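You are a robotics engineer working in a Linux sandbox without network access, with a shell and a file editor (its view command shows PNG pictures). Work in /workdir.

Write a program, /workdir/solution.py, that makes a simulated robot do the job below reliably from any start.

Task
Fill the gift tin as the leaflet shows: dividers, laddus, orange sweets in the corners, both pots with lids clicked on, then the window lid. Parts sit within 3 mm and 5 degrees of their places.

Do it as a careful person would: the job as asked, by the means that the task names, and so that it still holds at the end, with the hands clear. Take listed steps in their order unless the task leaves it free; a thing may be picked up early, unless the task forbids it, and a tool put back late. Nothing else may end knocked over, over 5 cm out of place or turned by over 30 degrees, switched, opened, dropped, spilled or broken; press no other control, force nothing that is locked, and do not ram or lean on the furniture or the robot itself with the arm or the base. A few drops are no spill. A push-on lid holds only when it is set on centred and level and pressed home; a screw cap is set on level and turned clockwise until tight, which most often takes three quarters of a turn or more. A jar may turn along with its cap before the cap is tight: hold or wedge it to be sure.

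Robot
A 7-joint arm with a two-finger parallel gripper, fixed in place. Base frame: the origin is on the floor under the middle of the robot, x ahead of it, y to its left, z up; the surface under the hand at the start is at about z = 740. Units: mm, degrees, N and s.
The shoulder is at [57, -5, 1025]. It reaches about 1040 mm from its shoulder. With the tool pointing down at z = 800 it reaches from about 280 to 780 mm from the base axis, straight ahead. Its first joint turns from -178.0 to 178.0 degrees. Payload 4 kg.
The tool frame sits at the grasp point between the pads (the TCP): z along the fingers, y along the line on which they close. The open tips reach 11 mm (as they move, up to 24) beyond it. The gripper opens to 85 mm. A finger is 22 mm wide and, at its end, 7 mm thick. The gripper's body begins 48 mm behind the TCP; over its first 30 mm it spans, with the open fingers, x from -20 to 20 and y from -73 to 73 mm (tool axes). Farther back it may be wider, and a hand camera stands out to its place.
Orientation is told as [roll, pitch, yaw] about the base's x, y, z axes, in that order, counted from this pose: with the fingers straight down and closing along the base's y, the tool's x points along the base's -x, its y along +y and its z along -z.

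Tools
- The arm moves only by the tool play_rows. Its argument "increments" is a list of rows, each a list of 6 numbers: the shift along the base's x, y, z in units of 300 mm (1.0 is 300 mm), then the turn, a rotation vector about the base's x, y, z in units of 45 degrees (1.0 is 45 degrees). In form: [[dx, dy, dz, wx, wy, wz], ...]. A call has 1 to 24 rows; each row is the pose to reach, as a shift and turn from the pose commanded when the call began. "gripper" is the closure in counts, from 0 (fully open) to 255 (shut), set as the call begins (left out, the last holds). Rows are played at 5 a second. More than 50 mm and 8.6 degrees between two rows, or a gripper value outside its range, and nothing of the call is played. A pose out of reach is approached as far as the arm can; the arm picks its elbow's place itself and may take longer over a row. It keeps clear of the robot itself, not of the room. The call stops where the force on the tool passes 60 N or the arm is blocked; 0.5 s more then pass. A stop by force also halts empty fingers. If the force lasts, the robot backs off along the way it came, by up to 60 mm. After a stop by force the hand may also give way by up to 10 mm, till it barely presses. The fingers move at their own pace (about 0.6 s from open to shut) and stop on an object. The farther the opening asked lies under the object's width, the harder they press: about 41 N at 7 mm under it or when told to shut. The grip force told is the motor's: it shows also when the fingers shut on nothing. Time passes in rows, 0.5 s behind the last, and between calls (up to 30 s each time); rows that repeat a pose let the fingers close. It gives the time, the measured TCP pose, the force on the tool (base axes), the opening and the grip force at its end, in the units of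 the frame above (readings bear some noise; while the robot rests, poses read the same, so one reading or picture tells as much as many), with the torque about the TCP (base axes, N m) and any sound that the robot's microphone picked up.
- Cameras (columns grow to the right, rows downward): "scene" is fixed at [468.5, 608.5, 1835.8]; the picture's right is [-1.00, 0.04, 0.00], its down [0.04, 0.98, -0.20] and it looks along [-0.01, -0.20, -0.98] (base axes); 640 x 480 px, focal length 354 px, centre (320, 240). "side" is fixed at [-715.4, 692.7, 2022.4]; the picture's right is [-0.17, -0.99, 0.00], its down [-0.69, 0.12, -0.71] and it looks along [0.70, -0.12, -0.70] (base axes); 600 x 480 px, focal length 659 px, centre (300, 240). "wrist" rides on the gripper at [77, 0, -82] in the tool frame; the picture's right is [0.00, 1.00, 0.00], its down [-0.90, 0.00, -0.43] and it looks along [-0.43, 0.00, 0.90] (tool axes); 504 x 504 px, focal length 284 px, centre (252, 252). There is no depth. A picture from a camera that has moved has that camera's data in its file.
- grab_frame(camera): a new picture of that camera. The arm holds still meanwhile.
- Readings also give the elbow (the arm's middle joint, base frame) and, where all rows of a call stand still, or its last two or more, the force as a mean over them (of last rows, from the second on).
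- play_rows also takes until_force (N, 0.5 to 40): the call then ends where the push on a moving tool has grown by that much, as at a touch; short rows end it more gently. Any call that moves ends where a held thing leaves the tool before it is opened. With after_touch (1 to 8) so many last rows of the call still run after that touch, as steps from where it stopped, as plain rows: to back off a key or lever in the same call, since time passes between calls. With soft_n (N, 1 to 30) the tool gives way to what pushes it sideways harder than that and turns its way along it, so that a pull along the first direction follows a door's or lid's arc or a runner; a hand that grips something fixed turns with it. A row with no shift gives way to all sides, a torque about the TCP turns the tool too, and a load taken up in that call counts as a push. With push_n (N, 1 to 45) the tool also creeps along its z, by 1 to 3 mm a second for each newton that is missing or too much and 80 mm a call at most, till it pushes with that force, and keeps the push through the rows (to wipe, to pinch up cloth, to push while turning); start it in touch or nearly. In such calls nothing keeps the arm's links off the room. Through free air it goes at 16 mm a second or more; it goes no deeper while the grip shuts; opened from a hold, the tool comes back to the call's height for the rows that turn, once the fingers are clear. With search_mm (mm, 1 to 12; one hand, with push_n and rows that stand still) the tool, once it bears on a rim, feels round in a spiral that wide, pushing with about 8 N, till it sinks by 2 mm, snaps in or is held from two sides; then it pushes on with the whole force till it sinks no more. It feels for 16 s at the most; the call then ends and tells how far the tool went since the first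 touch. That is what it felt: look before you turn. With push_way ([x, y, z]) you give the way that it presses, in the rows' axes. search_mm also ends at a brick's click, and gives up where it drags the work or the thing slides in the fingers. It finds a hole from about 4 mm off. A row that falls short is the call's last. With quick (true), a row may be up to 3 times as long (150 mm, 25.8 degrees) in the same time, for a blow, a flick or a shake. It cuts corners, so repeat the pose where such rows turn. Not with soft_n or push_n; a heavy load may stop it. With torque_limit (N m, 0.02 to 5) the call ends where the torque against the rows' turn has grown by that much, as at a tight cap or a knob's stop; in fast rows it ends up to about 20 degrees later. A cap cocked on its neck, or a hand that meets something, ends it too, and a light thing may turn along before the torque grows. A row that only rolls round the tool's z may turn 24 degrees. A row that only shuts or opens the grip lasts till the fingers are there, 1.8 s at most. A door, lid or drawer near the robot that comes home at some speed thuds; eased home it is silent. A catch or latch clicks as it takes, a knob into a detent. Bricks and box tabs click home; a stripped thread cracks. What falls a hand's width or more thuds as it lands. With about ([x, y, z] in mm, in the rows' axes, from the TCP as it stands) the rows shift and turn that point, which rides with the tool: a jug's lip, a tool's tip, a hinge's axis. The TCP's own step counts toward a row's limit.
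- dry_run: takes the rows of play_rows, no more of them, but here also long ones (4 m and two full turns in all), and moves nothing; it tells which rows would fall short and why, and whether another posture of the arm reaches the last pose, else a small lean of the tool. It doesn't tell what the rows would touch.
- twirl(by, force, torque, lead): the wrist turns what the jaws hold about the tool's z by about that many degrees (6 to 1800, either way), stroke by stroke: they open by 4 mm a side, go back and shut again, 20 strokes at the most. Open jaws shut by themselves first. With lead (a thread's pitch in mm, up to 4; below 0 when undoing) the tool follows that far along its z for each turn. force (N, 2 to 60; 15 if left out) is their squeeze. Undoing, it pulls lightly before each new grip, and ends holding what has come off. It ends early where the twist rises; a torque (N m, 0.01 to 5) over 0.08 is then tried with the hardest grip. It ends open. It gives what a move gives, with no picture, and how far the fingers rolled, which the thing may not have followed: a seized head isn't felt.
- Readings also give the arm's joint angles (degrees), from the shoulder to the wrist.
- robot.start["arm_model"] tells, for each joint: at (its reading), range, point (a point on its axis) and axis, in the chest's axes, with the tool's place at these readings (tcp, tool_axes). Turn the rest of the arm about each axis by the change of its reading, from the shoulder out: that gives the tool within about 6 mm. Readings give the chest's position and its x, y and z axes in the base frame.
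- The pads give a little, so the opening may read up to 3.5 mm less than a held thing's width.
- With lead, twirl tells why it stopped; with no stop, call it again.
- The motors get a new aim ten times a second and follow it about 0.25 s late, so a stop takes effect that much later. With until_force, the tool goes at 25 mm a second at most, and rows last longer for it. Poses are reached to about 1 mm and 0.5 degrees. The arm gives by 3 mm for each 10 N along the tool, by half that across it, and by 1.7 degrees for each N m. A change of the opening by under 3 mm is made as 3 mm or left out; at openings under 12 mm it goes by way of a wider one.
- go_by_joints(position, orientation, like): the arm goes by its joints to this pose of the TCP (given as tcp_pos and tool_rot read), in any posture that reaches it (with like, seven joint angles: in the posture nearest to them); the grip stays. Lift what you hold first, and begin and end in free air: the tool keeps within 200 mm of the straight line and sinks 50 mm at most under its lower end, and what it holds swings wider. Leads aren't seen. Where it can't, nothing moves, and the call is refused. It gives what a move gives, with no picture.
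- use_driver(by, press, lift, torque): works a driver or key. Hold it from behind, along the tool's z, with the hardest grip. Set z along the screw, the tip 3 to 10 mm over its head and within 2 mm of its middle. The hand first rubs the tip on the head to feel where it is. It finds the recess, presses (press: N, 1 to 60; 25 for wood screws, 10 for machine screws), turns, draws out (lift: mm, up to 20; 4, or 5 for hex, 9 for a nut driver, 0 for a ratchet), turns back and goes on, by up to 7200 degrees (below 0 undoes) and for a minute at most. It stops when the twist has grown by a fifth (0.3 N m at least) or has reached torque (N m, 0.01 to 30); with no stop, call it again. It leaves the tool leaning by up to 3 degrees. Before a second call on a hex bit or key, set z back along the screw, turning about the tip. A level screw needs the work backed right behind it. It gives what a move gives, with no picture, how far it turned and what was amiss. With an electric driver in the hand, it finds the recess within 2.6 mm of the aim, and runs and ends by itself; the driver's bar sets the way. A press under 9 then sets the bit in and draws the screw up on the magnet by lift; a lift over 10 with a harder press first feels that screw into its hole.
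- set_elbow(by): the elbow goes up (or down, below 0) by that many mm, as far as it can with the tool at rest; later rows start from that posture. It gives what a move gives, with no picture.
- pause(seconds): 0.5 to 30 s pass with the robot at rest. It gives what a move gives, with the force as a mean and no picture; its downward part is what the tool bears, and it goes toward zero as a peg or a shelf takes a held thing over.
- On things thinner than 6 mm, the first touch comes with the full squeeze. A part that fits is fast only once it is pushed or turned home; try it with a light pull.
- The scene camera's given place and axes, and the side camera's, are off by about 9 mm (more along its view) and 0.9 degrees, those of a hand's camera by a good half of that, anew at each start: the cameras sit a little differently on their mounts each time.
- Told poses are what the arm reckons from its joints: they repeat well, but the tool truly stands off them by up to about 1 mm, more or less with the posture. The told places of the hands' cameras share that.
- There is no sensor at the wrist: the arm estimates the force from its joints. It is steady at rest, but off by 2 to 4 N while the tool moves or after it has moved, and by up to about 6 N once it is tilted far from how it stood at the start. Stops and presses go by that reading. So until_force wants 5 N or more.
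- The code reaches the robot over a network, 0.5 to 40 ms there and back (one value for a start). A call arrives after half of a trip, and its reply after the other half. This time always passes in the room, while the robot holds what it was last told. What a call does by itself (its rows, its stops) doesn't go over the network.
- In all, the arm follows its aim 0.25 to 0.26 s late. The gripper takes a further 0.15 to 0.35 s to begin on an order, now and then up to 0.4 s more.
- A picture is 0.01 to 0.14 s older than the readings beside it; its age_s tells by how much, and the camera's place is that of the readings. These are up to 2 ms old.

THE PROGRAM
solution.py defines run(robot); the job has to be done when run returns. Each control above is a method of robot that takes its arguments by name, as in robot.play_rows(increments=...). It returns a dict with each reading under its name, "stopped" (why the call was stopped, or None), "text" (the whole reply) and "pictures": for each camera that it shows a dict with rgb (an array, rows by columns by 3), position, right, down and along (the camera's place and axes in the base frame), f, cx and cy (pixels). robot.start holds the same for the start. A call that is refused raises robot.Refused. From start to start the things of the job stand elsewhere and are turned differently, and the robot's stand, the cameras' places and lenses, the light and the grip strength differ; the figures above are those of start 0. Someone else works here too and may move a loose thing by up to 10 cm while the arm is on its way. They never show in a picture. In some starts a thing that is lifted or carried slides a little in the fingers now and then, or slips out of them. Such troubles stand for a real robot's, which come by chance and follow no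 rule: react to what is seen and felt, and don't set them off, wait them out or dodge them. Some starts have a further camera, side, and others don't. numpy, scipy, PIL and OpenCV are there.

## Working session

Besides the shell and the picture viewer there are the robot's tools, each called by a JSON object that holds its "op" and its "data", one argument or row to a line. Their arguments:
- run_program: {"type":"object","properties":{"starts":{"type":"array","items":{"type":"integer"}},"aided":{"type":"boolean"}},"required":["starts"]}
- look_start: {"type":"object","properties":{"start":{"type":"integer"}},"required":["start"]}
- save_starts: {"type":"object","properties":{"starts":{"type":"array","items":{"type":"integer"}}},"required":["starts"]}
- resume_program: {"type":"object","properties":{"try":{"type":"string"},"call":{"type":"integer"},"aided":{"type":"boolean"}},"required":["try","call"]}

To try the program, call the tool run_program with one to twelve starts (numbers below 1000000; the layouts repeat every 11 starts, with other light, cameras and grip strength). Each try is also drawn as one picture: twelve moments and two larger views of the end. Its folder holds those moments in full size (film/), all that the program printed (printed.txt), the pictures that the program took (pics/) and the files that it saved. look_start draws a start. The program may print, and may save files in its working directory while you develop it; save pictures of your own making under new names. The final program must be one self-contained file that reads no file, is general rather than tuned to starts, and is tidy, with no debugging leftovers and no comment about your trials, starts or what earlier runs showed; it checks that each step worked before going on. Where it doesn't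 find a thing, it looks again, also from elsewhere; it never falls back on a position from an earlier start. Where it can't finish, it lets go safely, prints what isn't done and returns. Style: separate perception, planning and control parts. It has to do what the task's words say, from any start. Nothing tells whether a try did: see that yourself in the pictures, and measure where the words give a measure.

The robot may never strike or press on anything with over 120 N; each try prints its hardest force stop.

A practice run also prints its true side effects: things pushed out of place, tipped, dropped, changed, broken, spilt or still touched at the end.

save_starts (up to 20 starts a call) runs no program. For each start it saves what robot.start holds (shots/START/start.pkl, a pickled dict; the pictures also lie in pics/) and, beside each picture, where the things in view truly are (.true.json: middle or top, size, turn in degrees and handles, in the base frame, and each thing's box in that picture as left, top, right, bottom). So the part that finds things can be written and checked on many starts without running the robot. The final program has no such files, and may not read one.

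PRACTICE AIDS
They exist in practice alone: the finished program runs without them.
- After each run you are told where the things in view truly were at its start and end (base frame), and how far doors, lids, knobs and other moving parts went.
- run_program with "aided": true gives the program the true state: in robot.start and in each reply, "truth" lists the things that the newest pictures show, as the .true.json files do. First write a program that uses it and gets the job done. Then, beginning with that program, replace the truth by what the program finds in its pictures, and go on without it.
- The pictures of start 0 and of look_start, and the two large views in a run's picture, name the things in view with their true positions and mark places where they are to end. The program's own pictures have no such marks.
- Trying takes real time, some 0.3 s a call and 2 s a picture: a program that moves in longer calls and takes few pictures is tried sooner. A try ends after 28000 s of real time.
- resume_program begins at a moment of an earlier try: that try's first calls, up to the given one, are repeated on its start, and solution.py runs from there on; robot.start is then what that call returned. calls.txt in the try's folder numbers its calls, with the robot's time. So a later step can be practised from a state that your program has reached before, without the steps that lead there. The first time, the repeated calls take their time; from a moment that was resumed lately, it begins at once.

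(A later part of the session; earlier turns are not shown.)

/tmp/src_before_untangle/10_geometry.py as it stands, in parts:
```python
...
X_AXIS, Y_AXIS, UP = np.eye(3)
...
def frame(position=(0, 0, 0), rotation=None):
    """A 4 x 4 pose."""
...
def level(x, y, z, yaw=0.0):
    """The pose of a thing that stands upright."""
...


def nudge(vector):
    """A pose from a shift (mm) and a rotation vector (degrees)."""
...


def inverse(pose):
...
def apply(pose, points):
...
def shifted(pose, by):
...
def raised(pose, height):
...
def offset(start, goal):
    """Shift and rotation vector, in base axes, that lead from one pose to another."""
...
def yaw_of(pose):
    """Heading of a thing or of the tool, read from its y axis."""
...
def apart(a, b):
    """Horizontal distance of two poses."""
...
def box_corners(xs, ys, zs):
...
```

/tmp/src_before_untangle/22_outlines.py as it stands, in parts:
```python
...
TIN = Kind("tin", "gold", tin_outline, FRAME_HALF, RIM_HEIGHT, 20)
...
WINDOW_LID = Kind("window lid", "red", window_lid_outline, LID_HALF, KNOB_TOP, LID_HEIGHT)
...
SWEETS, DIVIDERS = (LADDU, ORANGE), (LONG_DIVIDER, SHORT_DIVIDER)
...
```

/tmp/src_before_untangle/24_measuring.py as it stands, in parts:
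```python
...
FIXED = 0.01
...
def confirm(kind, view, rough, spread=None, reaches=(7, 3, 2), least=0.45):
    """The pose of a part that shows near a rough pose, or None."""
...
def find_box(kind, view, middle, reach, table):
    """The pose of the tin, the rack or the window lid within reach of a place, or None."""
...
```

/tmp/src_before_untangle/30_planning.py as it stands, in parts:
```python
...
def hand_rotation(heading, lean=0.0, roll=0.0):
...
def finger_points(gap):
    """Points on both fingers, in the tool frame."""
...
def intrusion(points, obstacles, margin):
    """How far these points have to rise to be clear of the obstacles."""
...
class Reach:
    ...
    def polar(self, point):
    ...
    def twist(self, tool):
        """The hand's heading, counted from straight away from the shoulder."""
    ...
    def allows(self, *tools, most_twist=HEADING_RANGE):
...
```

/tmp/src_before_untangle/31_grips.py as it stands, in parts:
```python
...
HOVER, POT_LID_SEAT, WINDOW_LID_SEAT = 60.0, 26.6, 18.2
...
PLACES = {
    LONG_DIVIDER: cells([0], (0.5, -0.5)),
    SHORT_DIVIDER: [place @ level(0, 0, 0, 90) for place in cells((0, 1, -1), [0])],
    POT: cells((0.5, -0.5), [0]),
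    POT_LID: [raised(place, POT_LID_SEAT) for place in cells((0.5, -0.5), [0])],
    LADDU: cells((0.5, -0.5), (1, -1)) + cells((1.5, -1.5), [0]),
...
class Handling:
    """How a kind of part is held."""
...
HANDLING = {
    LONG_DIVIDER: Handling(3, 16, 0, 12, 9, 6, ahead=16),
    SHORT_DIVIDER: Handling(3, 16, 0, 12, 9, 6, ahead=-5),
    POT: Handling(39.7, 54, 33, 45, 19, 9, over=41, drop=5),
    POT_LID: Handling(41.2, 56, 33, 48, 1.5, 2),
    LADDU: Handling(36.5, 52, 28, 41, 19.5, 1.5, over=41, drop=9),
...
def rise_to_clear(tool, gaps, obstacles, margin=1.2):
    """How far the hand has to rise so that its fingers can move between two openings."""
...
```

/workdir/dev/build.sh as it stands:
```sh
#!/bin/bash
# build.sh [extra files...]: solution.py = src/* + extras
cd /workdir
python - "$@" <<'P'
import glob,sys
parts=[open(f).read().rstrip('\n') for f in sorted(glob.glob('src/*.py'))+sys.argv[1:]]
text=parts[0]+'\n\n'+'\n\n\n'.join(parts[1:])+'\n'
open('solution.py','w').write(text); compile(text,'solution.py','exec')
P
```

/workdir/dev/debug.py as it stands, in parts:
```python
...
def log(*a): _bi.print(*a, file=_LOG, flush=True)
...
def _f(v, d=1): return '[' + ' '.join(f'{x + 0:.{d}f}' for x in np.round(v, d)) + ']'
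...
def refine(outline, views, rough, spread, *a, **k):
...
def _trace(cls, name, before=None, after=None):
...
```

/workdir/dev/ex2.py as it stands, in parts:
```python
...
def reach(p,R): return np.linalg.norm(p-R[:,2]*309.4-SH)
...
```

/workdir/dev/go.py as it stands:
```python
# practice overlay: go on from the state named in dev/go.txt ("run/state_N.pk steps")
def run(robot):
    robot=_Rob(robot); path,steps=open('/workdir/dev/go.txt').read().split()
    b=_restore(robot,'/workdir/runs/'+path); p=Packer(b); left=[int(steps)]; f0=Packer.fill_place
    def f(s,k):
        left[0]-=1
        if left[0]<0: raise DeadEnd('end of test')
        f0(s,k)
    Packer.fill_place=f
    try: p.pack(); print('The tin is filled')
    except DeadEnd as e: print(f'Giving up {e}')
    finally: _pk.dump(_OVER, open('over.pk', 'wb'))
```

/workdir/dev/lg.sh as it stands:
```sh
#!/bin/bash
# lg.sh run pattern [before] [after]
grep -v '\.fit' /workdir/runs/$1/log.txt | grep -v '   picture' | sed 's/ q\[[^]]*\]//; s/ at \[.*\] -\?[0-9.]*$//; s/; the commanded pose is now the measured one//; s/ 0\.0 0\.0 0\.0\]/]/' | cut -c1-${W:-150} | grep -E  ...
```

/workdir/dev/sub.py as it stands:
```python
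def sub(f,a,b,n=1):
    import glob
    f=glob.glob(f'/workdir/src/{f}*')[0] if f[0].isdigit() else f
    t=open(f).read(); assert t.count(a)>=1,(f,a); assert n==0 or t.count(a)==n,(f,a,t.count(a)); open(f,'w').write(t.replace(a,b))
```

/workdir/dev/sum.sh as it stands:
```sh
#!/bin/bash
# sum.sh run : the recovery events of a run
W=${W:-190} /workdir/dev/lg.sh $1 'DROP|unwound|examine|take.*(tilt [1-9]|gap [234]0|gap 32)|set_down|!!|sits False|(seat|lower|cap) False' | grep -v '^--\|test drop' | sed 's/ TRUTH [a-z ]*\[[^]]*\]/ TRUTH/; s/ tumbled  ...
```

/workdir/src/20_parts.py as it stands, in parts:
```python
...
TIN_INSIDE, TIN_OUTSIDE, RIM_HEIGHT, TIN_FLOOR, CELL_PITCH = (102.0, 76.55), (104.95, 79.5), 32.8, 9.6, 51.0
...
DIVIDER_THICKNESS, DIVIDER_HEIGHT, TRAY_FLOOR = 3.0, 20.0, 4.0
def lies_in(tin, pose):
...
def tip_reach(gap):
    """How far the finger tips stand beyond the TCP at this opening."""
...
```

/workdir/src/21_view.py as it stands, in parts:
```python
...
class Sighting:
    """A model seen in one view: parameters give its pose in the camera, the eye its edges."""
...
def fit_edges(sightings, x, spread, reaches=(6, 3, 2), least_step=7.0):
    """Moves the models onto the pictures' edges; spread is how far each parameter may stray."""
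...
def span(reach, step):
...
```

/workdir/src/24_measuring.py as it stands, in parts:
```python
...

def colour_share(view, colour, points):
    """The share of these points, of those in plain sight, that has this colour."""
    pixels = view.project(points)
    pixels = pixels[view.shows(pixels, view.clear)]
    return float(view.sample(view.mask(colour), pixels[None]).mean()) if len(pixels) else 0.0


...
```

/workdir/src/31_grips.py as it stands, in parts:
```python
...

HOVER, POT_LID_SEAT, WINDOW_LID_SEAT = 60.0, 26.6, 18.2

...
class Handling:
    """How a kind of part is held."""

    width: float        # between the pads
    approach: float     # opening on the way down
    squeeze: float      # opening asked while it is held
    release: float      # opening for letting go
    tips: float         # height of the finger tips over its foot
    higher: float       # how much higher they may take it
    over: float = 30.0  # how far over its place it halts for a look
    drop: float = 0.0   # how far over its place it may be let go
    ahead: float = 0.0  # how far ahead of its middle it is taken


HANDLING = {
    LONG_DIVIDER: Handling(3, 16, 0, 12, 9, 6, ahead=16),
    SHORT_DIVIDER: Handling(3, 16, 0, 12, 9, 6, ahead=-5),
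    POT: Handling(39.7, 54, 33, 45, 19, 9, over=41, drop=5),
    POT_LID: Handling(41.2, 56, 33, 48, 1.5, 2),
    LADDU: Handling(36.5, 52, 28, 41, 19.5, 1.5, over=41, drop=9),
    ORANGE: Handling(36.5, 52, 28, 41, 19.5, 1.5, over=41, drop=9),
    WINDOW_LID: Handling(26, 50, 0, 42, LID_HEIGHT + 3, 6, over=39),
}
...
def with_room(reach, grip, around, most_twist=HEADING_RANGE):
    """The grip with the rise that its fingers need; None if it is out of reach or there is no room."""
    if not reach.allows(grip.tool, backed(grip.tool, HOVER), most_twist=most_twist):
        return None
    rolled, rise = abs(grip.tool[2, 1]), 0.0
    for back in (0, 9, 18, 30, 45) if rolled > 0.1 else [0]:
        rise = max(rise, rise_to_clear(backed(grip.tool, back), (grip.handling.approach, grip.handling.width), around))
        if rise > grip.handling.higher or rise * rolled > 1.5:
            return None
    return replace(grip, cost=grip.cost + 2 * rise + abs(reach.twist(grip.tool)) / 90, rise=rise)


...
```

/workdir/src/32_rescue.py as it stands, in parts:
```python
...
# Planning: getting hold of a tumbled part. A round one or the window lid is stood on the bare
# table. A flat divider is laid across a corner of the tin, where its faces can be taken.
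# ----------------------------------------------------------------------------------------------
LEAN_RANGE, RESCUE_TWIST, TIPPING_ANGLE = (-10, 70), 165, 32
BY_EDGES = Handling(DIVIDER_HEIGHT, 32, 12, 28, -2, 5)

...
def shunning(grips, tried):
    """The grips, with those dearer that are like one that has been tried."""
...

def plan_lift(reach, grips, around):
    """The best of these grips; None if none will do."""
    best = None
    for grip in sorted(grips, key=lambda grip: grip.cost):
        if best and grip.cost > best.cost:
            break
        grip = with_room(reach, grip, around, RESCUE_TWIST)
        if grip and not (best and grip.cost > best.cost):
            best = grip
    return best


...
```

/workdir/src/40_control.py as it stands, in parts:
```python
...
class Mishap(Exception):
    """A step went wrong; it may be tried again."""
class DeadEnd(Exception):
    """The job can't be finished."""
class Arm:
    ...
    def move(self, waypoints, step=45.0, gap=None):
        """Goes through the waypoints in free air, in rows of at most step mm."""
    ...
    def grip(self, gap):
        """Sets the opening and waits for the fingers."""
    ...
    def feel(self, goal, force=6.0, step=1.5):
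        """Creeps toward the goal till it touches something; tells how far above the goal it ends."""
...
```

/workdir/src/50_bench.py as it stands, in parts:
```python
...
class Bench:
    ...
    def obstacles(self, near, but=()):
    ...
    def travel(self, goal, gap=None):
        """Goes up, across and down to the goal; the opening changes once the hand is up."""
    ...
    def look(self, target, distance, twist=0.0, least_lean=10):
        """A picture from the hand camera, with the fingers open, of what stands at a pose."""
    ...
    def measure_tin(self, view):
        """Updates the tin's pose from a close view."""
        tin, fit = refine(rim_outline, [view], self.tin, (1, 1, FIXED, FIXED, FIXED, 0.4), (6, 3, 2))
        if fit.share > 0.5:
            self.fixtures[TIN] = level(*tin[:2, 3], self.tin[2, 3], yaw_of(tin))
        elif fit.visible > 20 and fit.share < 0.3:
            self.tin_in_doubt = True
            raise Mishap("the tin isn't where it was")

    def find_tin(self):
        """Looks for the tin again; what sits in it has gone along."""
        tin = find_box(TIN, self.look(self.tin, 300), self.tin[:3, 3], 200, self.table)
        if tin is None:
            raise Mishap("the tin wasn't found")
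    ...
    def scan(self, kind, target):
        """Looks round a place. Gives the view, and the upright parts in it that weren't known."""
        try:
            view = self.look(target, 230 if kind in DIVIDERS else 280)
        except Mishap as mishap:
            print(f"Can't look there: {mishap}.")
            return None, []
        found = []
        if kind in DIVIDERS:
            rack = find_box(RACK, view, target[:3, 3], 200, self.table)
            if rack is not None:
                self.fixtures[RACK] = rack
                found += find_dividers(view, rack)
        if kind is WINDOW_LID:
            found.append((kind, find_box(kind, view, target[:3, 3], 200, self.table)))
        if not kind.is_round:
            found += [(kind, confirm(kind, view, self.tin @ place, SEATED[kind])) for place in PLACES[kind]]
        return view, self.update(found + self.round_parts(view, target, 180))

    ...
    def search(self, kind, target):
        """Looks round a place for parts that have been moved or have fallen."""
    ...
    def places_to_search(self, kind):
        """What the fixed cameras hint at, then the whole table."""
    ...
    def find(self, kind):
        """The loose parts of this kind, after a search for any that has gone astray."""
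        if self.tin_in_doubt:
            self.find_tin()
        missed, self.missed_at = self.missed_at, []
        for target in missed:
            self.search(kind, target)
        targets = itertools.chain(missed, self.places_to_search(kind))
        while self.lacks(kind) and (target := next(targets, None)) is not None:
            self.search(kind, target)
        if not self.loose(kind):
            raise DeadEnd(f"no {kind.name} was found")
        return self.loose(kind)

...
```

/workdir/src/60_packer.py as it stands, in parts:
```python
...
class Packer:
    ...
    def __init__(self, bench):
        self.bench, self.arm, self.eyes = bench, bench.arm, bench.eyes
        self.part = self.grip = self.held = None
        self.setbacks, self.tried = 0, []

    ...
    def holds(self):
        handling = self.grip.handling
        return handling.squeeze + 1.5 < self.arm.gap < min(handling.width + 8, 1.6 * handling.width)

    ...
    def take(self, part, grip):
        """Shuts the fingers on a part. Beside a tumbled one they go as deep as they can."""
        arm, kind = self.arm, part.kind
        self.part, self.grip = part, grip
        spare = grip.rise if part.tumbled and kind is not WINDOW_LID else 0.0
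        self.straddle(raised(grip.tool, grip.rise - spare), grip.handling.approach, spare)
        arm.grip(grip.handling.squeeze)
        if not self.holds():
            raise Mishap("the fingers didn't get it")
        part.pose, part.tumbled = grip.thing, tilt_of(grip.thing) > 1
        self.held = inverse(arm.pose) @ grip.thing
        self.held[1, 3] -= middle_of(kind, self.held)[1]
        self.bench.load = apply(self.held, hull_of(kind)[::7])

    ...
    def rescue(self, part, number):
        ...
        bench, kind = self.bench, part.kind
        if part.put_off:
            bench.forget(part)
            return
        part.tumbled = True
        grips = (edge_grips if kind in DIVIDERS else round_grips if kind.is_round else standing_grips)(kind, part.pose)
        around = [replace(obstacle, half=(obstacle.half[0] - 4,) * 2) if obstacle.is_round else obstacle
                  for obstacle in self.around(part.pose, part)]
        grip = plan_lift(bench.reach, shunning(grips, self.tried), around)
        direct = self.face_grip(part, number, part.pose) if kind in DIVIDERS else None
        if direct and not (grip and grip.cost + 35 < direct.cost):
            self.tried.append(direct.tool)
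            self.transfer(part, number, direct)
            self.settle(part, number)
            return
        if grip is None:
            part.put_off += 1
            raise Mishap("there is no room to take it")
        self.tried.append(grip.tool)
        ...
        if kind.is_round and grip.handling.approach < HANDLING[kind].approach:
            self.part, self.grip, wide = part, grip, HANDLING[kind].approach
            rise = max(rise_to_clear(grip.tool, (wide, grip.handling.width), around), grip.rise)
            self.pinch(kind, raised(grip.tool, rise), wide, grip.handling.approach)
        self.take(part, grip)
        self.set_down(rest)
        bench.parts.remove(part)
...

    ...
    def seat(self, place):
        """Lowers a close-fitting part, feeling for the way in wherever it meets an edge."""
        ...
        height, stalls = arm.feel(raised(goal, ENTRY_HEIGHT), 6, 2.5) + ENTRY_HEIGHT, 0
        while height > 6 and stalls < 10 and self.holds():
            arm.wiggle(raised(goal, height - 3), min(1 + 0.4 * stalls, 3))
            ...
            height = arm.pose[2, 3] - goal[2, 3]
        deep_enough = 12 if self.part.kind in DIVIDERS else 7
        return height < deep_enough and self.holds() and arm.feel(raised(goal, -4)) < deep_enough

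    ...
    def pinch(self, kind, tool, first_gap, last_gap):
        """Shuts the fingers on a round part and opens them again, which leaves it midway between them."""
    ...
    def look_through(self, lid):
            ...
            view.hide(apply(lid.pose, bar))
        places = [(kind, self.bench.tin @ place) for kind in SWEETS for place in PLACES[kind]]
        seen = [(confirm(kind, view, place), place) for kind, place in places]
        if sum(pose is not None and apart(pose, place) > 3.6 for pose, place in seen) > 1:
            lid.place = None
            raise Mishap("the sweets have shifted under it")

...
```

```bash
cd /workdir; grep -h 'fit rim' runs/0{28,30,31}_start{45,46,47,48,49,50,51,52,53,54,55,56,57,58,59}/log.txt 2>/dev/null | sed 's/.*\] \([0-9]*\)\/\([0-9]*\) c.*/\1 \2/' | awk '$2>20{s=int(10*$1/$2); h[s]++} END{for(i=0;i<=10;i++)printf "%d:%d ",i,h[i]; print ""}'
cp -r src /tmp/src_031; python - <<'E'
exec(open('/workdir/dev/sub.py').read())
# perception
sub('24','''def colour_share(''','''def perched_tin(view, seat):
    """The tin's pose if it has been lifted from its seat onto the edge of its frame, else None."""
    tin, fit = refine(rim_outline, [view], seat, (5, 5, 3, 2, 2, 2), (9, 5, 3, 2))
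    return tin if fit.hits > 80 and fit.share > 0.7 and tin[2, 3] > seat[2, 3] + 2 else None


def closed_tin(view, tin, dividers):
    """The tin's pose from the dividers that show through the window, given as kinds and places."""
    def in_camera(place, x):
        return inverse(view.camera) @ tin @ nudge(x) @ place

    sightings = [Sighting(view, kind.outline, partial(in_camera, place), view.clear) for kind, place in dividers]
    return tin @ nudge(fit_edges(sightings, np.zeros(6), np.array([2, 2, FIXED, FIXED, FIXED, 0.5]), (5, 3, 2)).x)


def colour_share(''')
# planning
sub('32','''def plan_lift(reach, grips, around):''','''def drawing_rise(kind, grip, around):
    """How much higher the fingers have to stay while they draw a round part between them."""
    return max(rise_to_clear(grip.tool, (HANDLING[kind].approach, grip.handling.width), around), grip.rise)


def takes_cleanly(kind, grip, around):
    """Whether the fingers can draw a round part between them, and shut on nothing else."""
    between = box_corners(span(11, 5.5), span(grip.handling.width / 2 - 2, 1.5), [tip_reach(grip.handling.width)])
    return drawing_rise(kind, grip, around) < 15 and intrusion(apply(grip.tool, between), around, 0.1) < 2


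def plan_lift(reach, kind, grips, around):''')
sub('32','''        if grip and not (best and grip.cost > best.cost):
            best = grip
    return best
''','''        if grip and not (best and grip.cost > best.cost) and (not kind.is_round or takes_cleanly(kind, grip, around)):
            best = grip
    return best


def plan_shove(reach, tin, seat, around):
    """The poses from and to which the shut fingers shove a perched tin toward its seat; None if there is no room."""
    best = (0.0, None)
    for axis, side, along, lean in itertools.product((0, 1), (1, -1), (0, 0.6, -0.6), range(0, 40, 12)):
        on_wall = (np.eye(3)[axis] * side + np.eye(3)[1 - axis] * along) * (*TIN_OUTSIDE, 0) + UP * (RIM_HEIGHT - 6)
        outward, goal = seat[:3, axis] * side, apply(seat, on_wall)
        excess = (apply(tin, on_wall) - goal) @ outward
        rotation = hand_rotation(reach.polar(goal)[1], lean)
        tips = finger_points(0) @ rotation.T
        tips = tips[tips[:, 2] < tips[:, 2].min() + 10]
        end = frame(goal - UP * tips[:, 2].min() - outward * (tips @ outward).min(), rotation)
        start, gain = shifted(end, outward * (excess + 8)), excess - abs(along) - 0.02 * lean
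        if gain > best[0] and reach.allows(start, end) and rise_to_clear(start, [0], around) == 0:
            best = gain, (start, end)
    return best[1]
''')
sub('32','''# table. A flat divider is laid across a corner of the tin, where its faces can be taken.''','''# table. A flat divider is laid across a corner of the tin, where its faces can be taken. A tin
# that has been lifted along with a part is shoved back into its frame.''')
sub('60','''        grip = plan_lift(bench.reach, shunning(grips, self.tried), around)''','''        grip = plan_lift(bench.reach, kind, shunning(grips, self.tried), around)''')
sub('60','''            self.part, self.grip, wide = part, grip, HANDLING[kind].approach
            rise = max(rise_to_clear(grip.tool, (wide, grip.handling.width), around), grip.rise)
            self.pinch(kind, raised(grip.tool, rise), wide, grip.handling.approach)
''','''            self.part, self.grip = part, grip
            self.pinch(kind, raised(grip.tool, drawing_rise(kind, grip, around)), HANDLING[kind].approach,
                       grip.handling.approach)
''')
# bench
sub('50','''        if fit.share > 0.5:
            self.fixtures[TIN] = level(*tin[:2, 3], self.tin[2, 3], yaw_of(tin))
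        elif fit.visible > 20 and fit.share < 0.3:
            self.tin_in_doubt = True
            raise Mishap("the tin isn't where it was")

    def find_tin(self):
        """Looks for the tin again; what sits in it has gone along."""
        tin = find_box(TIN, self.look(self.tin, 300), self.tin[:3, 3], 200, self.table)
''','''        if fit.visible > 20 and (fit.share < 0.3 or fit.share < 0.7 and perched_tin(view, self.tin) is not None):
            self.tin_in_doubt = True
            raise Mishap("the tin isn't where it was")
        if fit.share > 0.5:
            self.fixtures[TIN] = level(*tin[:2, 3], self.tin[2, 3], yaw_of(tin))

    def shove_tin(self, perched):
        poses = plan_shove(self.reach, perched, self.tin, self.obstacles(self.tin))
        if poses is None:
            raise DeadEnd("the tin can't be brought back into its frame")
        self.travel(poses[0], 0)
        self.arm.feel(poses[1], 10)
        self.arm.move(poses[:1], 5)

    def find_tin(self):
        """Looks for the tin again; what sits in it has gone along."""
        view = self.look(self.tin, 260)
        if (perched := perched_tin(view, self.tin)) is not None:
            self.shove_tin(perched)
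            raise Mishap("the tin rode on its frame")
        tin = find_box(TIN, view, self.tin[:3, 3], 200, self.table)
''')
sub('50','''        found = []
        if kind in DIVIDERS:
            rack''','''        found = []
        if kind is not WINDOW_LID and lies_in(self.tin, target):
            self.measure_tin(view)
        if kind in DIVIDERS:
            rack''')
sub('50','''        missed, self.missed_at = self.missed_at, []
        for target in missed:
            self.search(kind, target)
        targets = itertools.chain(missed, self.places_to_search(kind))
''','''        for target in self.missed_at:
            self.search(kind, target)
        targets, self.missed_at = itertools.chain(self.missed_at, self.places_to_search(kind)), []
''')
# look through
sub('60','''        places = [(kind, self.bench.tin @ place) for kind in SWEETS for place in PLACES[kind]]
        seen = [(confirm(kind, view, place), place) for kind, place in places]
        if sum(pose is not None and apart(pose, place) > 3.6 for pose, place in seen) > 1:
            lid.place = None
''','''        tin = closed_tin(view, self.bench.tin, [(kind, place) for kind in DIVIDERS for place in PLACES[kind]])
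        seen = [(confirm(kind, view, tin @ place), tin @ place) for kind in SWEETS for place in PLACES[kind]]
        if self.reopenings < 3 and any(pose is not None and apart(pose, place) > 3 for pose, place in seen):
            lid.place, self.reopenings = None, self.reopenings + 1
''')
sub('60','''        self.setbacks, self.tried = 0, []''','''        self.setbacks, self.reopenings, self.tried = 0, 0, []''')
sub('60','''        while height > 6 and stalls < 10 and self.holds():''','''        guided, deep_enough = (6, 12) if self.part.kind in DIVIDERS else (11, 7)
        while height > guided and stalls < 10 and self.holds():''')
sub('60','''        deep_enough = 12 if self.part.kind in DIVIDERS else 7
        return height < deep_enough and self.holds() and''','''        return height < 12 and self.holds() and''')
E
cat >> dev/debug.py <<'E'
_trace(Bench, 'shove_tin', lambda s, p: log('  shove', _f(offset(s.tin, p))))
E
ls runs/031_start60/state_3* runs/028_start44/state_*; W=150 dev/lg.sh 028_start44 '^=====|!!|take |TRUTH' | sed -n '8,30p' | cut -c1-130
```

```text
0:29 1:11 2:6 3:2 4:3 5:1 6:3 7:16 8:145 9:432 10:68 
runs/028_start44/state_158.pk
runs/028_start44/state_272.pk
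runs/028_start44/state_295.pk
runs/028_start44/state_299.pk
runs/028_start44/state_302.pk
runs/028_start44/state_305.pk
runs/028_start44/state_308.pk
runs/028_start44/state_31.pk
runs/028_start44/state_311.pk
runs/028_start44/state_314.pk
runs/028_start44/state_317.pk
runs/028_start44/state_320.pk
runs/028_start44/state_323.pk
runs/028_start44/state_326.pk
runs/028_start44/state_329.pk
runs/028_start44/state_332.pk
runs/028_start44/state_39.pk
runs/028_start44/state_60.pk
runs/031_start60/state_31.pk
runs/031_start60/state_313.pk
runs/031_start60/state_340.pk
--
  examine long divider v13 [658.8 281.9 763.5] tilt 0 x 33 up 0 tumbled False TRUTH long divider [659.0, 282.0, 762.0] d[0.2 0.1 -
--
  take long divider cost 0.9 at [658.1 281.6 763.5] tilt 0 lean 0 roll -0 twist 7 rise 0.0 gap 16 spin 0 stretch 681 in hand [-16.
--
!! #59 v16 Long divider: stopped in row 15: the held thing left the tool.
--
===== long divider 0 t=108
--
  take long divider cost 0.9 at [643.3 303.8 763.3] tilt 0 lean 0 roll 0 twist 5 rise 6.0 gap 16 spin 0 stretch 678 in hand [-16.0
--
   TRUTH held long divider [502.0, 431.0, 791.0] d[-0.2 -0.2 0.1] yaw 135.0 tilt 5
--
   TRUTH held long divider [502.0, 431.0, 794.0] d[-0.4 0.7 2.6] yaw 134.0 tilt 7
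--
   TRUTH placed long divider [500.0, 431.0, 771.0] d[-1.0 -0.3 10.1] yaw 134.0 tilt 7
--
!! #158 v27 Long divider: no long divider shows in its place.
===== long divider 0 t=367
--
  examine long divider v29 [501.3 428.5 773.1] tilt 11 x 134 up 78 tumbled True TRUTH long divider [500.0, 431.0, 771.0] d[-1.3 2.
--
  examine long divider v32 [533.1 384.7 767.2] tilt 90 x 94 up 4 tumbled True TRUTH long divider [533.0, 385.0, 767.0] d[-0.1 0.3 
```

```bash
cd /workdir; python - <<'E'
exec(open('/workdir/dev/sub.py').read())
sub('50','''        view = self.look(self.tin, 260)
        if (perched := perched_tin(view, self.tin)) is not None:
            self.shove_tin(perched)
            raise Mishap("the tin rode on its frame")
''','''        for _ in range(6):
            view = self.look(self.tin, 260)
            if (perched := perched_tin(view, self.tin)) is None:
                break
            self.shove_tin(perched)
''')
E
echo "031_start60/state_340.pk 5" > dev/go.txt; dev/build.sh dev/debug.py dev/resume.py dev/go.py
```

```text
(no output)
```

{"op": "resume_program", "data": {
  "try": "031_start60",
  "call": 340,
  "aided": true
}}

```text
start 60: the program crashed; ended at 695 s after 61 calls; force stops 0; side effects: gift tin is still touched; picture: runs/033_start60/film.png
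truly, at the start (base frame, mm): long divider middle [621.0, 180.0, 762.0], turned 30.0 degrees; long divider middle [635.0, 156.0, 762.0], turned 30.0 degrees; short divider middle [648.0, 133.0, 762.0], turned 30.0 degrees; short divider middle [662.0, 110.0, 762.0], turned 30.0 degrees; short divider middle [675.0, 86.0, 762.0], turned 30.0 degrees; rava laddu middle [190.0, 540.0, 762.0], turned -37.0 degrees; rava laddu middle [244.0, 500.0, 762.0], turned -37.0 degrees; rava laddu middle [297.0, 459.0, 762.0], turned -37.0 degrees; rava laddu middle [351.0, 419.0, 762.0], turned -37.0 degrees; rava laddu middle [231.0, 594.0, 762.0], turned -37.0 degrees; rava laddu middle [285.0, 554.0, 762.0], turned -37.0 degrees; kesari sweet middle [338.0, 514.0, 762.0], turned -37.0 degrees; kesari sweet middle [392.0, 473.0, 762.0], turned -37.0 degrees; kesari sweet middle [272.0, 648.0, 762.0], turned -37.0 degrees; kesari sweet middle [326.0, 608.0, 762.0], turned -37.0 degrees; nut powder pot middle [379.0, 568.0, 760.0], turned -37.0 degrees
truly, at the end (base frame, mm): long divider middle [608.0, 397.0, 762.0], turned 135.0 degrees; long divider middle [571.0, 361.0, 765.0], turned 135.0 degrees; short divider middle [625.0, 343.0, 763.0], turned 45.0 degrees; short divider middle [553.0, 415.0, 763.0], turned 45.0 degrees; short divider middle [589.0, 379.0, 763.0], turned 45.0 degrees; rava laddu middle [190.0, 540.0, 762.0], turned -37.0 degrees; rava laddu middle [244.0, 500.0, 762.0], turned -37.0 degrees; rava laddu middle [297.0, 459.0, 762.0], turned -37.0 degrees; rava laddu middle [351.0, 419.0, 762.0], turned -37.0 degrees; rava laddu middle [531.0, 359.0, 774.0], turned 45.0 degrees; rava laddu middle [285.0, 554.0, 762.0], turned -37.0 degrees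; kesari sweet middle [338.0, 514.0, 762.0], turned -37.0 degrees; kesari sweet middle [392.0, 473.0, 762.0], turned -37.0 degrees; kesari sweet middle [272.0, 648.0, 762.0], turned -37.0 degrees; kesari sweet middle [326.0, 608.0, 762.0], turned -37.0 degrees; nut powder pot middle [572.0, 398.0, 769.0], turned -45.0 degrees
Traceback (most recent call last):
  File "solution.py", line 2393, in run
    try: p.pack(); print('The tin is filled')
         ~~~~~~^^
  File "solution.py", line 1903, in pack
    self.fill_place(kind)
    ~~~~~~~~~~~~~~~^^^^^^
  File "solution.py", line 2391, in f
    f0(s,k)
    ~~^^^^^
  File "solution.py", line 2329, in f
    r = f0(s, *a, **k)
  File "solution.py", line 2329, in f
    r = f0(s, *a, **k)
  File "solution.py", line 1912, in fill_place
    part, number = self.choose(kind)
                   ~~~~~~~~~~~^^^^^^
  File "solution.py", line 1938, in choose
    part = max(bench.find(kind), key=lambda p: (-p.put_off, p.tumbled, lies_in(bench.tin, p.pose),
               ~~~~~~~~~~^^^^^^
  File "solution.py", line 1844, in find
    self.find_tin()
    ~~~~~~~~~~~~~^^
  File "solution.py", line 1749, in find_tin
    self.shove_tin(perched)
    ~~~~~~~~~~~~~~^^^^^^^^^
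  File "solution.py", line 2329, in f
    r = f0(s, *a, **k)
  File "solution.py", line 1741, in shove_tin
    self.arm.move(poses[:1], 5)
    ~~~~~~~~~~~~~^^^^^^^^^^^^^^
  File "solution.py", line 1508, in move
    self._follow(way, step)
    ~~~~~~~~~~~~^^^^^^^^^^^
  File "solution.py", line 1492, in _follow
    for start, goal in itertools.pairwise([self.aim] + waypoints):
                                          ~~~~~~~~~~~^~~~~~~~~~~
TypeError: can only concatenate list (not "tuple") to list
```

```bash
cd /workdir; sed -i "s/'DROP|unwound|/'DROP|shove|unwound|/" dev/sum.sh; dev/sum.sh 033_start60; W=170 dev/lg.sh 033_start60 'shove' 1 5
```

```text
examine laddu v2 at [695 124 741] none
examine laddu v5 at [654 196 741] none
examine laddu v8 at [611 130 741] none
examine laddu v12 at [669 168 741] none
examine laddu v15 at [635 148 741] none
!! #56 v19 Laddu: the tin isn't where it was.
shove [-4.3 -3.2 3.7 -1.6 1.6 0.0]
   fit rim v20 x[0.8 5.4 3.7 2.3 0.0 0.0] 164/192 c0.00
  shove [-4.3 -3.2 3.7 -1.6 1.6 0.0]
   #60 n=8 z=791.6 e[-0.4 -0.2 -0.4 -0.1 0.2 -0.2] F[1 -2 1] gap 0.0/0 g27 
   #61 n=9 until=10 z=791.8 e[-0.6 0.1 -0.2 0.0 0.1 -0.2] F[0 -2 1] gap 0.0/0 g27 
```

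```bash
cd /workdir; python - <<'E'
exec(open('/workdir/dev/sub.py').read())
sub('50','''        self.travel(poses[0], 0)
        self.arm.feel(poses[1], 10)
        self.arm.move(poses[:1], 5)
''','''        start, end = poses
        self.travel(start, 0)
        self.arm.feel(end, 8)
        self.arm.move([start], 5)
''')
sub('32','''        end = frame(goal - UP * tips[:, 2].min() - outward * (tips @ outward).min(), rotation)
        start, gain = shifted(end, outward * (excess + 8)), excess - abs(along) - 0.02 * lean
''','''        touch = frame(goal - UP * tips[:, 2].min() - outward * (tips @ outward).min(), rotation)
        start, end = shifted(touch, outward * (excess + 8)), shifted(touch, outward * -3)
        gain = excess - abs(along) - 0.02 * lean
''')
E
dev/build.sh dev/debug.py dev/resume.py dev/go.py
```

```text
(no output)
```

{"op": "resume_program", "data": {
  "try": "031_start60",
  "call": 340,
  "aided": true
}}

```text
start 60: the program ran to its end; ended at 853 s after 148 calls; force stops 0; side effects: none; picture: runs/034_start60/film.png
truly, at the start (base frame, mm): long divider middle [621.0, 180.0, 762.0], turned 30.0 degrees; long divider middle [635.0, 156.0, 762.0], turned 30.0 degrees; short divider middle [648.0, 133.0, 762.0], turned 30.0 degrees; short divider middle [662.0, 110.0, 762.0], turned 30.0 degrees; short divider middle [675.0, 86.0, 762.0], turned 30.0 degrees; rava laddu middle [190.0, 540.0, 762.0], turned -37.0 degrees; rava laddu middle [244.0, 500.0, 762.0], turned -37.0 degrees; rava laddu middle [297.0, 459.0, 762.0], turned -37.0 degrees; rava laddu middle [351.0, 419.0, 762.0], turned -37.0 degrees; rava laddu middle [231.0, 594.0, 762.0], turned -37.0 degrees; rava laddu middle [285.0,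 554.0, 762.0], turned -37.0 degrees; kesari sweet middle [338.0, 514.0, 762.0], turned -37.0 degrees; kesari sweet middle [392.0, 473.0, 762.0], turned -37.0 degrees; kesari sweet middle [272.0, 648.0, 762.0], turned -37.0 degrees; kesari sweet middle [326.0, 608.0, 762.0], turned -37.0 degrees; nut powder pot middle [379.0, 568.0, 760.0], turned -37.0 degrees
truly, at the end (base frame, mm): long divider middle [605.0, 391.0, 763.0], turned 135.0 degrees; long divider middle [568.0, 354.0, 765.0], turned 135.0 degrees; short divider middle [622.0, 336.0, 764.0], turned 45.0 degrees; short divider middle [550.0, 409.0, 764.0], turned 45.0 degrees; short divider middle [587.0, 373.0, 764.0], turned 45.0 degrees; rava laddu middle [190.0, 540.0, 762.0], turned -37.0 degrees; rava laddu middle [244.0, 500.0, 762.0], turned -37.0 degrees; rava laddu middle [297.0, 459.0, 762.0], turned -37.0 degrees; rava laddu middle [351.0, 419.0, 762.0], turned -37.0 degrees; rava laddu middle [535.0, 354.0, 773.0], turned 24.0 degrees; rava laddu middle [285.0, 554.0, 762.0], turned -37.0 degrees; kesari sweet middle [338.0, 514.0, 762.0], turned -37.0 degrees; kesari sweet middle [392.0, 473.0, 762.0], turned -37.0 degrees; kesari sweet middle [272.0, 648.0, 762.0], turned -37.0 degrees; kesari sweet middle [326.0, 608.0, 762.0], turned -37.0 degrees; nut powder pot middle [570.0, 393.0, 770.0], turned -43.0 degrees
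#148 v38 Giving up end of test
```

```bash
cd /workdir; dev/sum.sh 034_start60 | tail -n +6; W=170 dev/lg.sh 034_start60 'shove' 1 5
```

```text
!! #47 v12 Laddu: stopped in row 4: the held thing left the tool.
examine laddu v14 [537 358 771] tilt 99 x 180 up -39 T TRUTH d[-0.6 0.4 -3.4] tilt 94
take laddu cost 33.1 at [537 358 771] tilt 99 lean -12 roll -0 twist -76 rise 10.8 gap 40
set_down [848 55.2 744] tilt 17 lean 70 twist 0
!! #71 v17 Laddu: stopped in row 3: the held thing left the tool.
examine laddu v19 [533 356 770] tilt 98 x 180 up -50 T TRUTH d[-0.4 0.1 -2.5] tilt 94
take laddu cost 38.5 at [533 356 770] tilt 98 lean 0 roll -0 twist -87 rise 9.5 gap 52
set_down [848 226 746] tilt 28 lean 70 twist -0
unwound [11 4 -5 103 0 73 0] [377 91 1041] None
examine laddu v23 at [848 226 739] none
examine laddu v27 at [689 138 741] none
examine laddu v30 at [676 169 741] none
examine laddu v34 at [680 130 741] none
!! #148 v38 Laddu: the tin isn't where it was.
!! #148 v38 Giving up end of test
   fit rim v5 x[0.9 5.9 3.8 2.3 0.0 0.0] 168/192 c0.00
  shove [-4.8 -3.5 3.8 -1.6 1.6 0.0]
   #16 n=8 z=792.1 e[-0.4 -0.7 0.1 0.0 -0.1 0.0] F[1 -1 0] gap 0.0/0 g27 
   #17 n=11 until=8 z=792.8 e[-1.1 -1.2 0.8 0.0 -0.1 0.0] F[0 -2 1] gap 0.0/0 g26 
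   #18 n=4 z=792.2 e[0.9 0.2 0.2 0.0 -0.2 0.0] F[3 -1 0] gap 0.0/0 g27 
   #19 n=4 z=831.1 e[-0.2 0.1 0.9 0.0 -0.2 -0.1] F[1 -1 0] gap 0.0/0 g27 
   #20 n=4 z=922.7 e[0.0 0.3 -0.3 -0.1 0.0 -0.1] F[1 0 0] gap 85.1/85 g0 
```

```bash
cd /workdir; W=150 dev/lg.sh 034_start60 'take laddu' 5 6 | sed 's/ spin.*in hand/ in hand/'
```

```text
   #38 n=10 z=1040.3 e[-0.5 0.8 -0.7 -0.2 -0.1 0.0] F[2 -2 0] gap 85.1/85 g0 
   #40 n=13 z=843.9 e[0.7 -0.8 0.9 0.2 -0.1 -0.1] F[1 -1 0] gap 52.0/52 g0 
   #41 n=16 until=7 z=797.5 e[-0.2 -0.5 -0.1 0.1 -0.1 -0.1] F[0 -1 1] gap 52.0/52 g0 
   #42 n=3 z=800.6 e[0.6 -0.1 3.0 0.3 -0.1 -0.1] F[1 0 5] gap 32.3/28 g14 
   #43 n=3 z=799.4 e[-0.1 1.1 -1.2 0.1 0.0 0.0] F[1 -1 -1] gap 40.0/40 g0 
  take laddu cost 34.1 at [532.7 360.0 770.3] tilt 92 lean 0 roll -0 twist -77 rise 9.7 gap 40 in hand [0.0 -1.5 17.6]
   #44 n=5 until=7 z=796.2 e[0.1 -0.1 8.3 0.0 0.1 -0.1] F[1 -1 2] gap 40.3/40 g0 stopped in row 4: touch
   #45 n=1 z=797.3 e[0.0 -0.2 0.1 0.1 0.1 0.0] F[1 -1 0] gap 40.0/40 g0 
   #46 n=3 z=800.6 e[1.0 0.5 3.4 0.1 -0.3 -0.1] F[0 -2 5] gap 32.0/28 g14 
  set_down [848.1 226.1 745.5] tilt 22 lean 70 twist 0
   #47 n=6 z=834.8 e[-0.6 -0.2 -32.3 0.0 0.1 0.0] F[2 -2 0] gap 27.2/28 g0 stopped in row 4: the held thing left the tool
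!! #47 v12 Laddu: stopped in row 4: the held thing left the tool.
--
   #62 n=10 z=1041.4 e[0.4 -0.2 0.4 0.1 -0.1 0.0] F[1 0 0] gap 85.1/85 g0 
   #64 n=16 z=846.1 e[0.4 0.1 -0.5 -0.1 -0.2 0.3] F[-1 -2 1] gap 52.5/52 g0 
   #65 n=15 until=7 z=801.6 e[0.3 -0.1 0.0 -0.1 0.0 -0.2] F[0 0 0] gap 52.5/52 g0 
   #66 n=3 z=803.5 e[0.8 0.1 1.9 0.0 -0.2 -0.2] F[1 0 3] gap 26.9/28 g2 
   #67 n=3 z=801.7 e[-0.4 -0.5 -1.8 0.0 -0.1 -0.1] F[2 -1 1] gap 39.7/40 g0 
  take laddu cost 33.1 at [537.6 358.6 771.4] tilt 99 lean -12 roll -0 twist -76 rise 10.8 gap 40 in hand [0.0 -3.0 17.6]
   #68 n=5 until=7 z=798.1 e[0.1 -0.4 9.5 -0.1 -0.2 -0.2] F[0 -1 2] gap 39.7/40 g1 stopped in row 5: touch
   #69 n=1 z=799.2 e[-0.1 0.0 0.1] F[0 -2 0] gap 39.7/40 g0 
   #70 n=3 z=801.5 e[0.7 0.6 2.4 0.1 -0.1 0.0] F[1 -1 3] gap 30.1/28 g6 
  set_down [848.0 55.2 744.5] tilt 17 lean 70 twist 0
   #71 n=6 z=827.3 e[-1.1 -0.2 -42.3] F[1 -2 -1] gap 27.5/28 g0 stopped in row 3: the held thing left the tool
!! #71 v17 Laddu: stopped in row 3: the held thing left the tool.
--
   fit laddu v21 x[2.4 -1.4 4.9] 22/144 c0.44
  examine laddu v19 [533.4 356.9 770.5] tilt 98 x 180 up -50 tumbled True TRUTH rava laddu [533.0, 357.0, 768.0] d[-0.4 0.1 -2.5] yaw 42.0 tilt 94
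  rescue laddu 0
   #85 n=2 z=847.8 e[-0.3 -0.3 0.3 0.0 -0.1 -0.2] F[2 1 1] gap 85.1/85 g0 
   #86 n=10 z=1040.5 e[-0.5 0.4 -0.5 0.1 -0.4 0.0] F[3 -1 1] gap 85.1/85 g0 
  take laddu cost 38.5 at [533.4 356.9 770.5] tilt 98 lean 0 roll -0 twist -87 rise 9.5 gap 52 in hand [0.0 0.0 17.6]
   #88 n=16 z=833.6 e[-0.5 0.0 0.5 0.0 0.0 -0.2] F[1 -2 0] gap 52.0/52 g0 
   #89 n=16 until=7 z=790.9 e[0.4 0.3 2.8 0.2 -0.2 -0.1] F[1 -2 4] gap 52.5/52 g1 
   #90 n=3 z=792.6 e[-2.3 -2.3 1.7 -0.2 0.5 0.8] F[-3 -6 7] gap 40.8/28 g38 
  set_down [848.1 226.1 746.7] tilt 28 lean 70 twist -0
   #91 n=6 z=856.1 e[2.2 2.2 -4.6 -0.1 0.1 -0.1] F[2 -1 0] gap 28.5/28 g0 
   #92 n=1 z=860.7 e[0.3 -0.1 0.0 0.0 0.1 -0.1] F[2 -1 1] gap 28.5/28 g0 
```

```bash
cd /workdir; python - <<'E'
exec(open('/workdir/dev/sub.py').read())
sub('32','''    between = box_corners(span(11, 5.5), span(grip.handling.width / 2 - 2, 1.5), [tip_reach(grip.handling.width)])
    return drawing_rise(kind, grip, around) < 15 and intrusion(apply(grip.tool, between), around, 0.1) < 2
''','''    def rise_over(ys):
        points = box_corners(span(11, 2.75), np.r_[ys, -ys], [tip_reach(grip.handling.approach)])
        return intrusion(apply(grip.tool, points), around, 0.3)

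    inner = grip.handling.approach / 2
    between, under = rise_over(np.arange(0, inner + 1)), rise_over(inner + np.array([2, 3.5, 5]))
    return between < under + 1.5 and drawing_rise(kind, grip, around) < 15
''')
sub('31','''    return replace(grip, cost=grip.cost + 2 * rise + abs(reach.twist(grip.tool)) / 90, rise=rise)''',
'''    cost = 2 * rise + 12 * max(rise - SURE_RISE, 0) + abs(reach.twist(grip.tool)) / 90
    return replace(grip, cost=grip.cost + cost, rise=rise)''')
sub('31','''HOVER, POT_LID_SEAT, WINDOW_LID_SEAT = 60.0, 26.6, 18.2''','''HOVER, SURE_RISE, POT_LID_SEAT, WINDOW_LID_SEAT = 60.0, 7.5, 26.6, 18.2''')
sub('31','''    approach: float     # opening on the way down
''','''    widest: float       # a wider opening means that something else is caught as well
    approach: float     # opening on the way down
''')
sub('31','Handling(3, 16,','Handling(3, 4.8, 16,',2)
sub('31','Handling(39.7, 54,','Handling(39.7, 47, 54,')
sub('31','Handling(41.2, 56,','Handling(41.2, 48, 56,')
sub('31','Handling(36.5, 52,','Handling(36.5, 39.8, 52,',2)
sub('31','Handling(26, 50,','Handling(26, 34, 50,')
sub('32','Handling(DIVIDER_HEIGHT, 32,','Handling(DIVIDER_HEIGHT, 28, 32,')
sub('60','''        handling = self.grip.handling
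        return handling.squeeze + 1.5 < self.arm.gap < min(handling.width + 8, 1.6 * handling.width)''','''        return self.grip.handling.squeeze + 1.5 < self.arm.gap < self.grip.handling.widest''')
E
grep -h 'gap [0-9.]*/28 g[1-9][0-9]' runs/0[123]*/log.txt | sed 's/.*gap \([0-9]*\)\..*/\1/' | sort | uniq -c | tr '\n' ' '; echo
echo "031_start60/state_340.pk 5" > dev/go.txt; dev/build.sh dev/debug.py dev/resume.py dev/go.py
```

```text
      2 30       3 31      11 32      14 33      41 34     314 35    1254 36     235 37      25 38       1 39       4 40 
```

{"op": "resume_program", "data": {
  "try": "031_start60",
  "call": 340,
  "aided": true
}}

```text
start 60: the program ran to its end; ended at 830 s after 132 calls; force stops 0; side effects: none; picture: runs/035_start60/film.png
truly, at the start (base frame, mm): long divider middle [621.0, 180.0, 762.0], turned 30.0 degrees; long divider middle [635.0, 156.0, 762.0], turned 30.0 degrees; short divider middle [648.0, 133.0, 762.0], turned 30.0 degrees; short divider middle [662.0, 110.0, 762.0], turned 30.0 degrees; short divider middle [675.0, 86.0, 762.0], turned 30.0 degrees; rava laddu middle [190.0, 540.0, 762.0], turned -37.0 degrees; rava laddu middle [244.0, 500.0, 762.0], turned -37.0 degrees; rava laddu middle [297.0, 459.0, 762.0], turned -37.0 degrees; rava laddu middle [351.0, 419.0, 762.0], turned -37.0 degrees; rava laddu middle [231.0, 594.0, 762.0], turned -37.0 degrees; rava laddu middle [285.0, 554.0, 762.0], turned -37.0 degrees; kesari sweet middle [338.0, 514.0, 762.0], turned -37.0 degrees; kesari sweet middle [392.0, 473.0, 762.0], turned -37.0 degrees; kesari sweet middle [272.0, 648.0, 762.0], turned -37.0 degrees; kesari sweet middle [326.0, 608.0, 762.0], turned -37.0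 degrees; nut powder pot middle [379.0, 568.0, 760.0], turned -37.0 degrees
truly, at the end (base frame, mm): long divider middle [608.0, 397.0, 760.0], turned 135.0 degrees; long divider middle [572.0, 361.0, 760.0], turned 135.0 degrees; short divider middle [626.0, 343.0, 760.0], turned 45.0 degrees; short divider middle [554.0, 415.0, 760.0], turned 45.0 degrees; short divider middle [590.0, 379.0, 760.0], turned 45.0 degrees; rava laddu middle [190.0, 540.0, 762.0], turned -37.0 degrees; rava laddu middle [244.0, 500.0, 762.0], turned -37.0 degrees; rava laddu middle [297.0, 459.0, 762.0], turned -37.0 degrees; rava laddu middle [351.0, 419.0, 762.0], turned -37.0 degrees; rava laddu middle [866.0, 61.0, 759.0], turned 42.0 degrees; rava laddu middle [285.0, 554.0, 762.0], turned -37.0 degrees; kesari sweet middle [338.0, 514.0, 762.0], turned -37.0 degrees; kesari sweet middle [392.0, 473.0, 762.0], turned -37.0 degrees; kesari sweet middle [272.0, 648.0, 762.0], turned -37.0 degrees; kesari sweet middle [326.0, 608.0, 762.0], turned -37.0 degrees; nut powder pot middle [573.0, 398.0, 766.0], turned -45.0 degrees
#132 v32 Giving up end of test
```

```bash
cd /workdir; dev/sum.sh 035_start60; W=150 dev/lg.sh 035_start60 'take laddu' 0 5 | sed 's/ spin.*in hand/ in hand/' | head -n 30
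```

```text
examine laddu v3 at [636 153 741] none
examine laddu v6 at [669 171 741] none
!! #29 v10 Laddu: the tin isn't where it was.
shove [-4.3 -3.4 3.7 -1.7 1.6 0.1]
examine laddu v15 [532 359 770] tilt 92 x -180 up -38 T TRUTH d[-0.9 -0.4 -2.6] tilt 86
take laddu cost 51.2 at [532 359 770] tilt 92 lean 0 roll -0 twist 3 rise 5.7 gap 52
set_down [439 202 759] tilt 92 lean 0 twist 61
examine laddu v19 [457 204 759] tilt 88 x 48 up -3 T TRUTH d[-0.8 0.1 -1.4] tilt 86
take laddu cost 3.5 at [457 204 759] tilt 88 lean -12 roll -0 twist -27 rise 0.0 gap 52
set_down [848 55.2 742] tilt 7 lean 70 twist 0
unwound [-4 4 -8 103 1 72 -1] [389 23 1041] None
examine laddu v23 [846 57.9 761] tilt 0 x -174 up -0 U TRUTH d[-0.5 0.1 -2.2] tilt 0
!! #105 v26 Laddu: the fingers didn't get it.
examine laddu v28 [851 56.3 761] tilt 0 x 143 up 0 U TRUTH d[-0.9 0.7 -2.0] tilt 0
!! #131 v32 Laddu: it has left the fingers.
!! #132 v32 Giving up end of test
  take laddu cost 51.2 at [532.9 359.4 770.6] tilt 92 lean 0 roll -0 twist 3 rise 5.7 gap 52 in hand [0.0 0.0 17.6]
   #57 n=17 z=832.6 e[0.3 -0.3 -0.6 -0.1 -0.2 -0.2] F[1 -1 0] gap 52.0/52 g0 
   #58 n=15 until=7 z=791.0 e[0.4 -0.2 2.8 -0.2 -0.3 -0.2] F[0 -3 6] gap 52.5/52 g1 
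   #59 n=3 z=794.0 e[1.1 1.9 3.0 0.2 0.1 0.4] F[2 -1 9] gap 38.7/28 g34 
  set_down [439.6 202.0 759.6] tilt 92 lean 0 twist 61
   #60 n=6 z=855.3 e[-0.5 -1.6 -4.9 0.0 0.4 0.3] F[0 -1 0] gap 38.1/28 g31 
--
  take laddu cost 3.5 at [457.8 204.9 759.4] tilt 88 lean -12 roll -0 twist -27 rise 0.0 gap 52 in hand [0.0 0.0 17.6]
   #78 n=13 z=821.2 e[0.5 -0.2 -0.4 0.0 -0.1 0.0] F[0 -1 2] gap 52.5/52 g0 
   #79 n=15 until=7 z=776.4 e[0.1 0.1 -0.2 0.0 -0.1 0.1] F[0 -1 0] gap 52.5/52 g0 
   #80 n=3 z=776.6 e[0.2 0.2 0.0 0.0 -0.1 0.1] F[0 0 0] gap 36.8/28 g37 
  set_down [848.0 55.2 742.5] tilt 7 lean 70 twist 0
   #81 n=5 z=842.1 e[-0.1 0.1 0.4 0.0 0.0 -0.1] F[1 0 -1] gap 36.8/28 g37 
--
  take laddu cost 12.4 at [846.6 58.0 761.2] tilt 0 lean 24 roll 0 twist -43 rise 0.0 gap 52 in hand [-6.5 0.0 25.2]
   #103 n=1 z=832.4 e[-0.2 -0.1 -0.2 0.0 0.0 0.3] F[3 -2 0] gap 52.0/52 g0 
   #104 n=16 until=7 z=787.5 e[0.0 0.3 0.7 0.0 0.0 0.2] F[2 -1 1] gap 52.0/52 g0 
   #105 n=3 z=792.4 e[1.4 1.2 5.4 0.1 -0.3 0.0] F[1 0 4] gap 28.8/28 g2 
!! #105 v26 Laddu: the fingers didn't get it.
  forget laddu [846.6 58.0 742.2]
--
  take laddu cost 8.9 at [852.0 56.5 761.0] tilt 0 lean 18 roll -0 twist 19 rise 0.0 gap 52 in hand [-4.7 0.0 25.2]
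   #124 n=1 z=832.3 e[-0.3 0.0 -0.1 -0.1 0.1 -0.2] F[0 -1 1] gap 52.5/52 g0 
   #125 n=16 until=7 z=785.7 e[0.1 -0.3 -0.7 -0.1 0.1 -0.2] F[2 0 0] gap 52.5/52 g0 
   #126 n=3 z=794.2 e[3.0 -1.1 8.0 0.2 -1.0 -0.1] F[1 0 0] gap 35.2/28 g2 stopped in row 3: the held thing left the tool
   #127 n=5 z=859.1 e[-0.2 -0.6 0.8 0.1 -0.7 0.0] F[2 0 2] gap 27.5/28 g0 
   #128 n=24 z=858.2 e[-0.4 -0.5 0.0 -0.1 -0.6 0.0] F[1 0 1] gap 27.5/28 g0 
```

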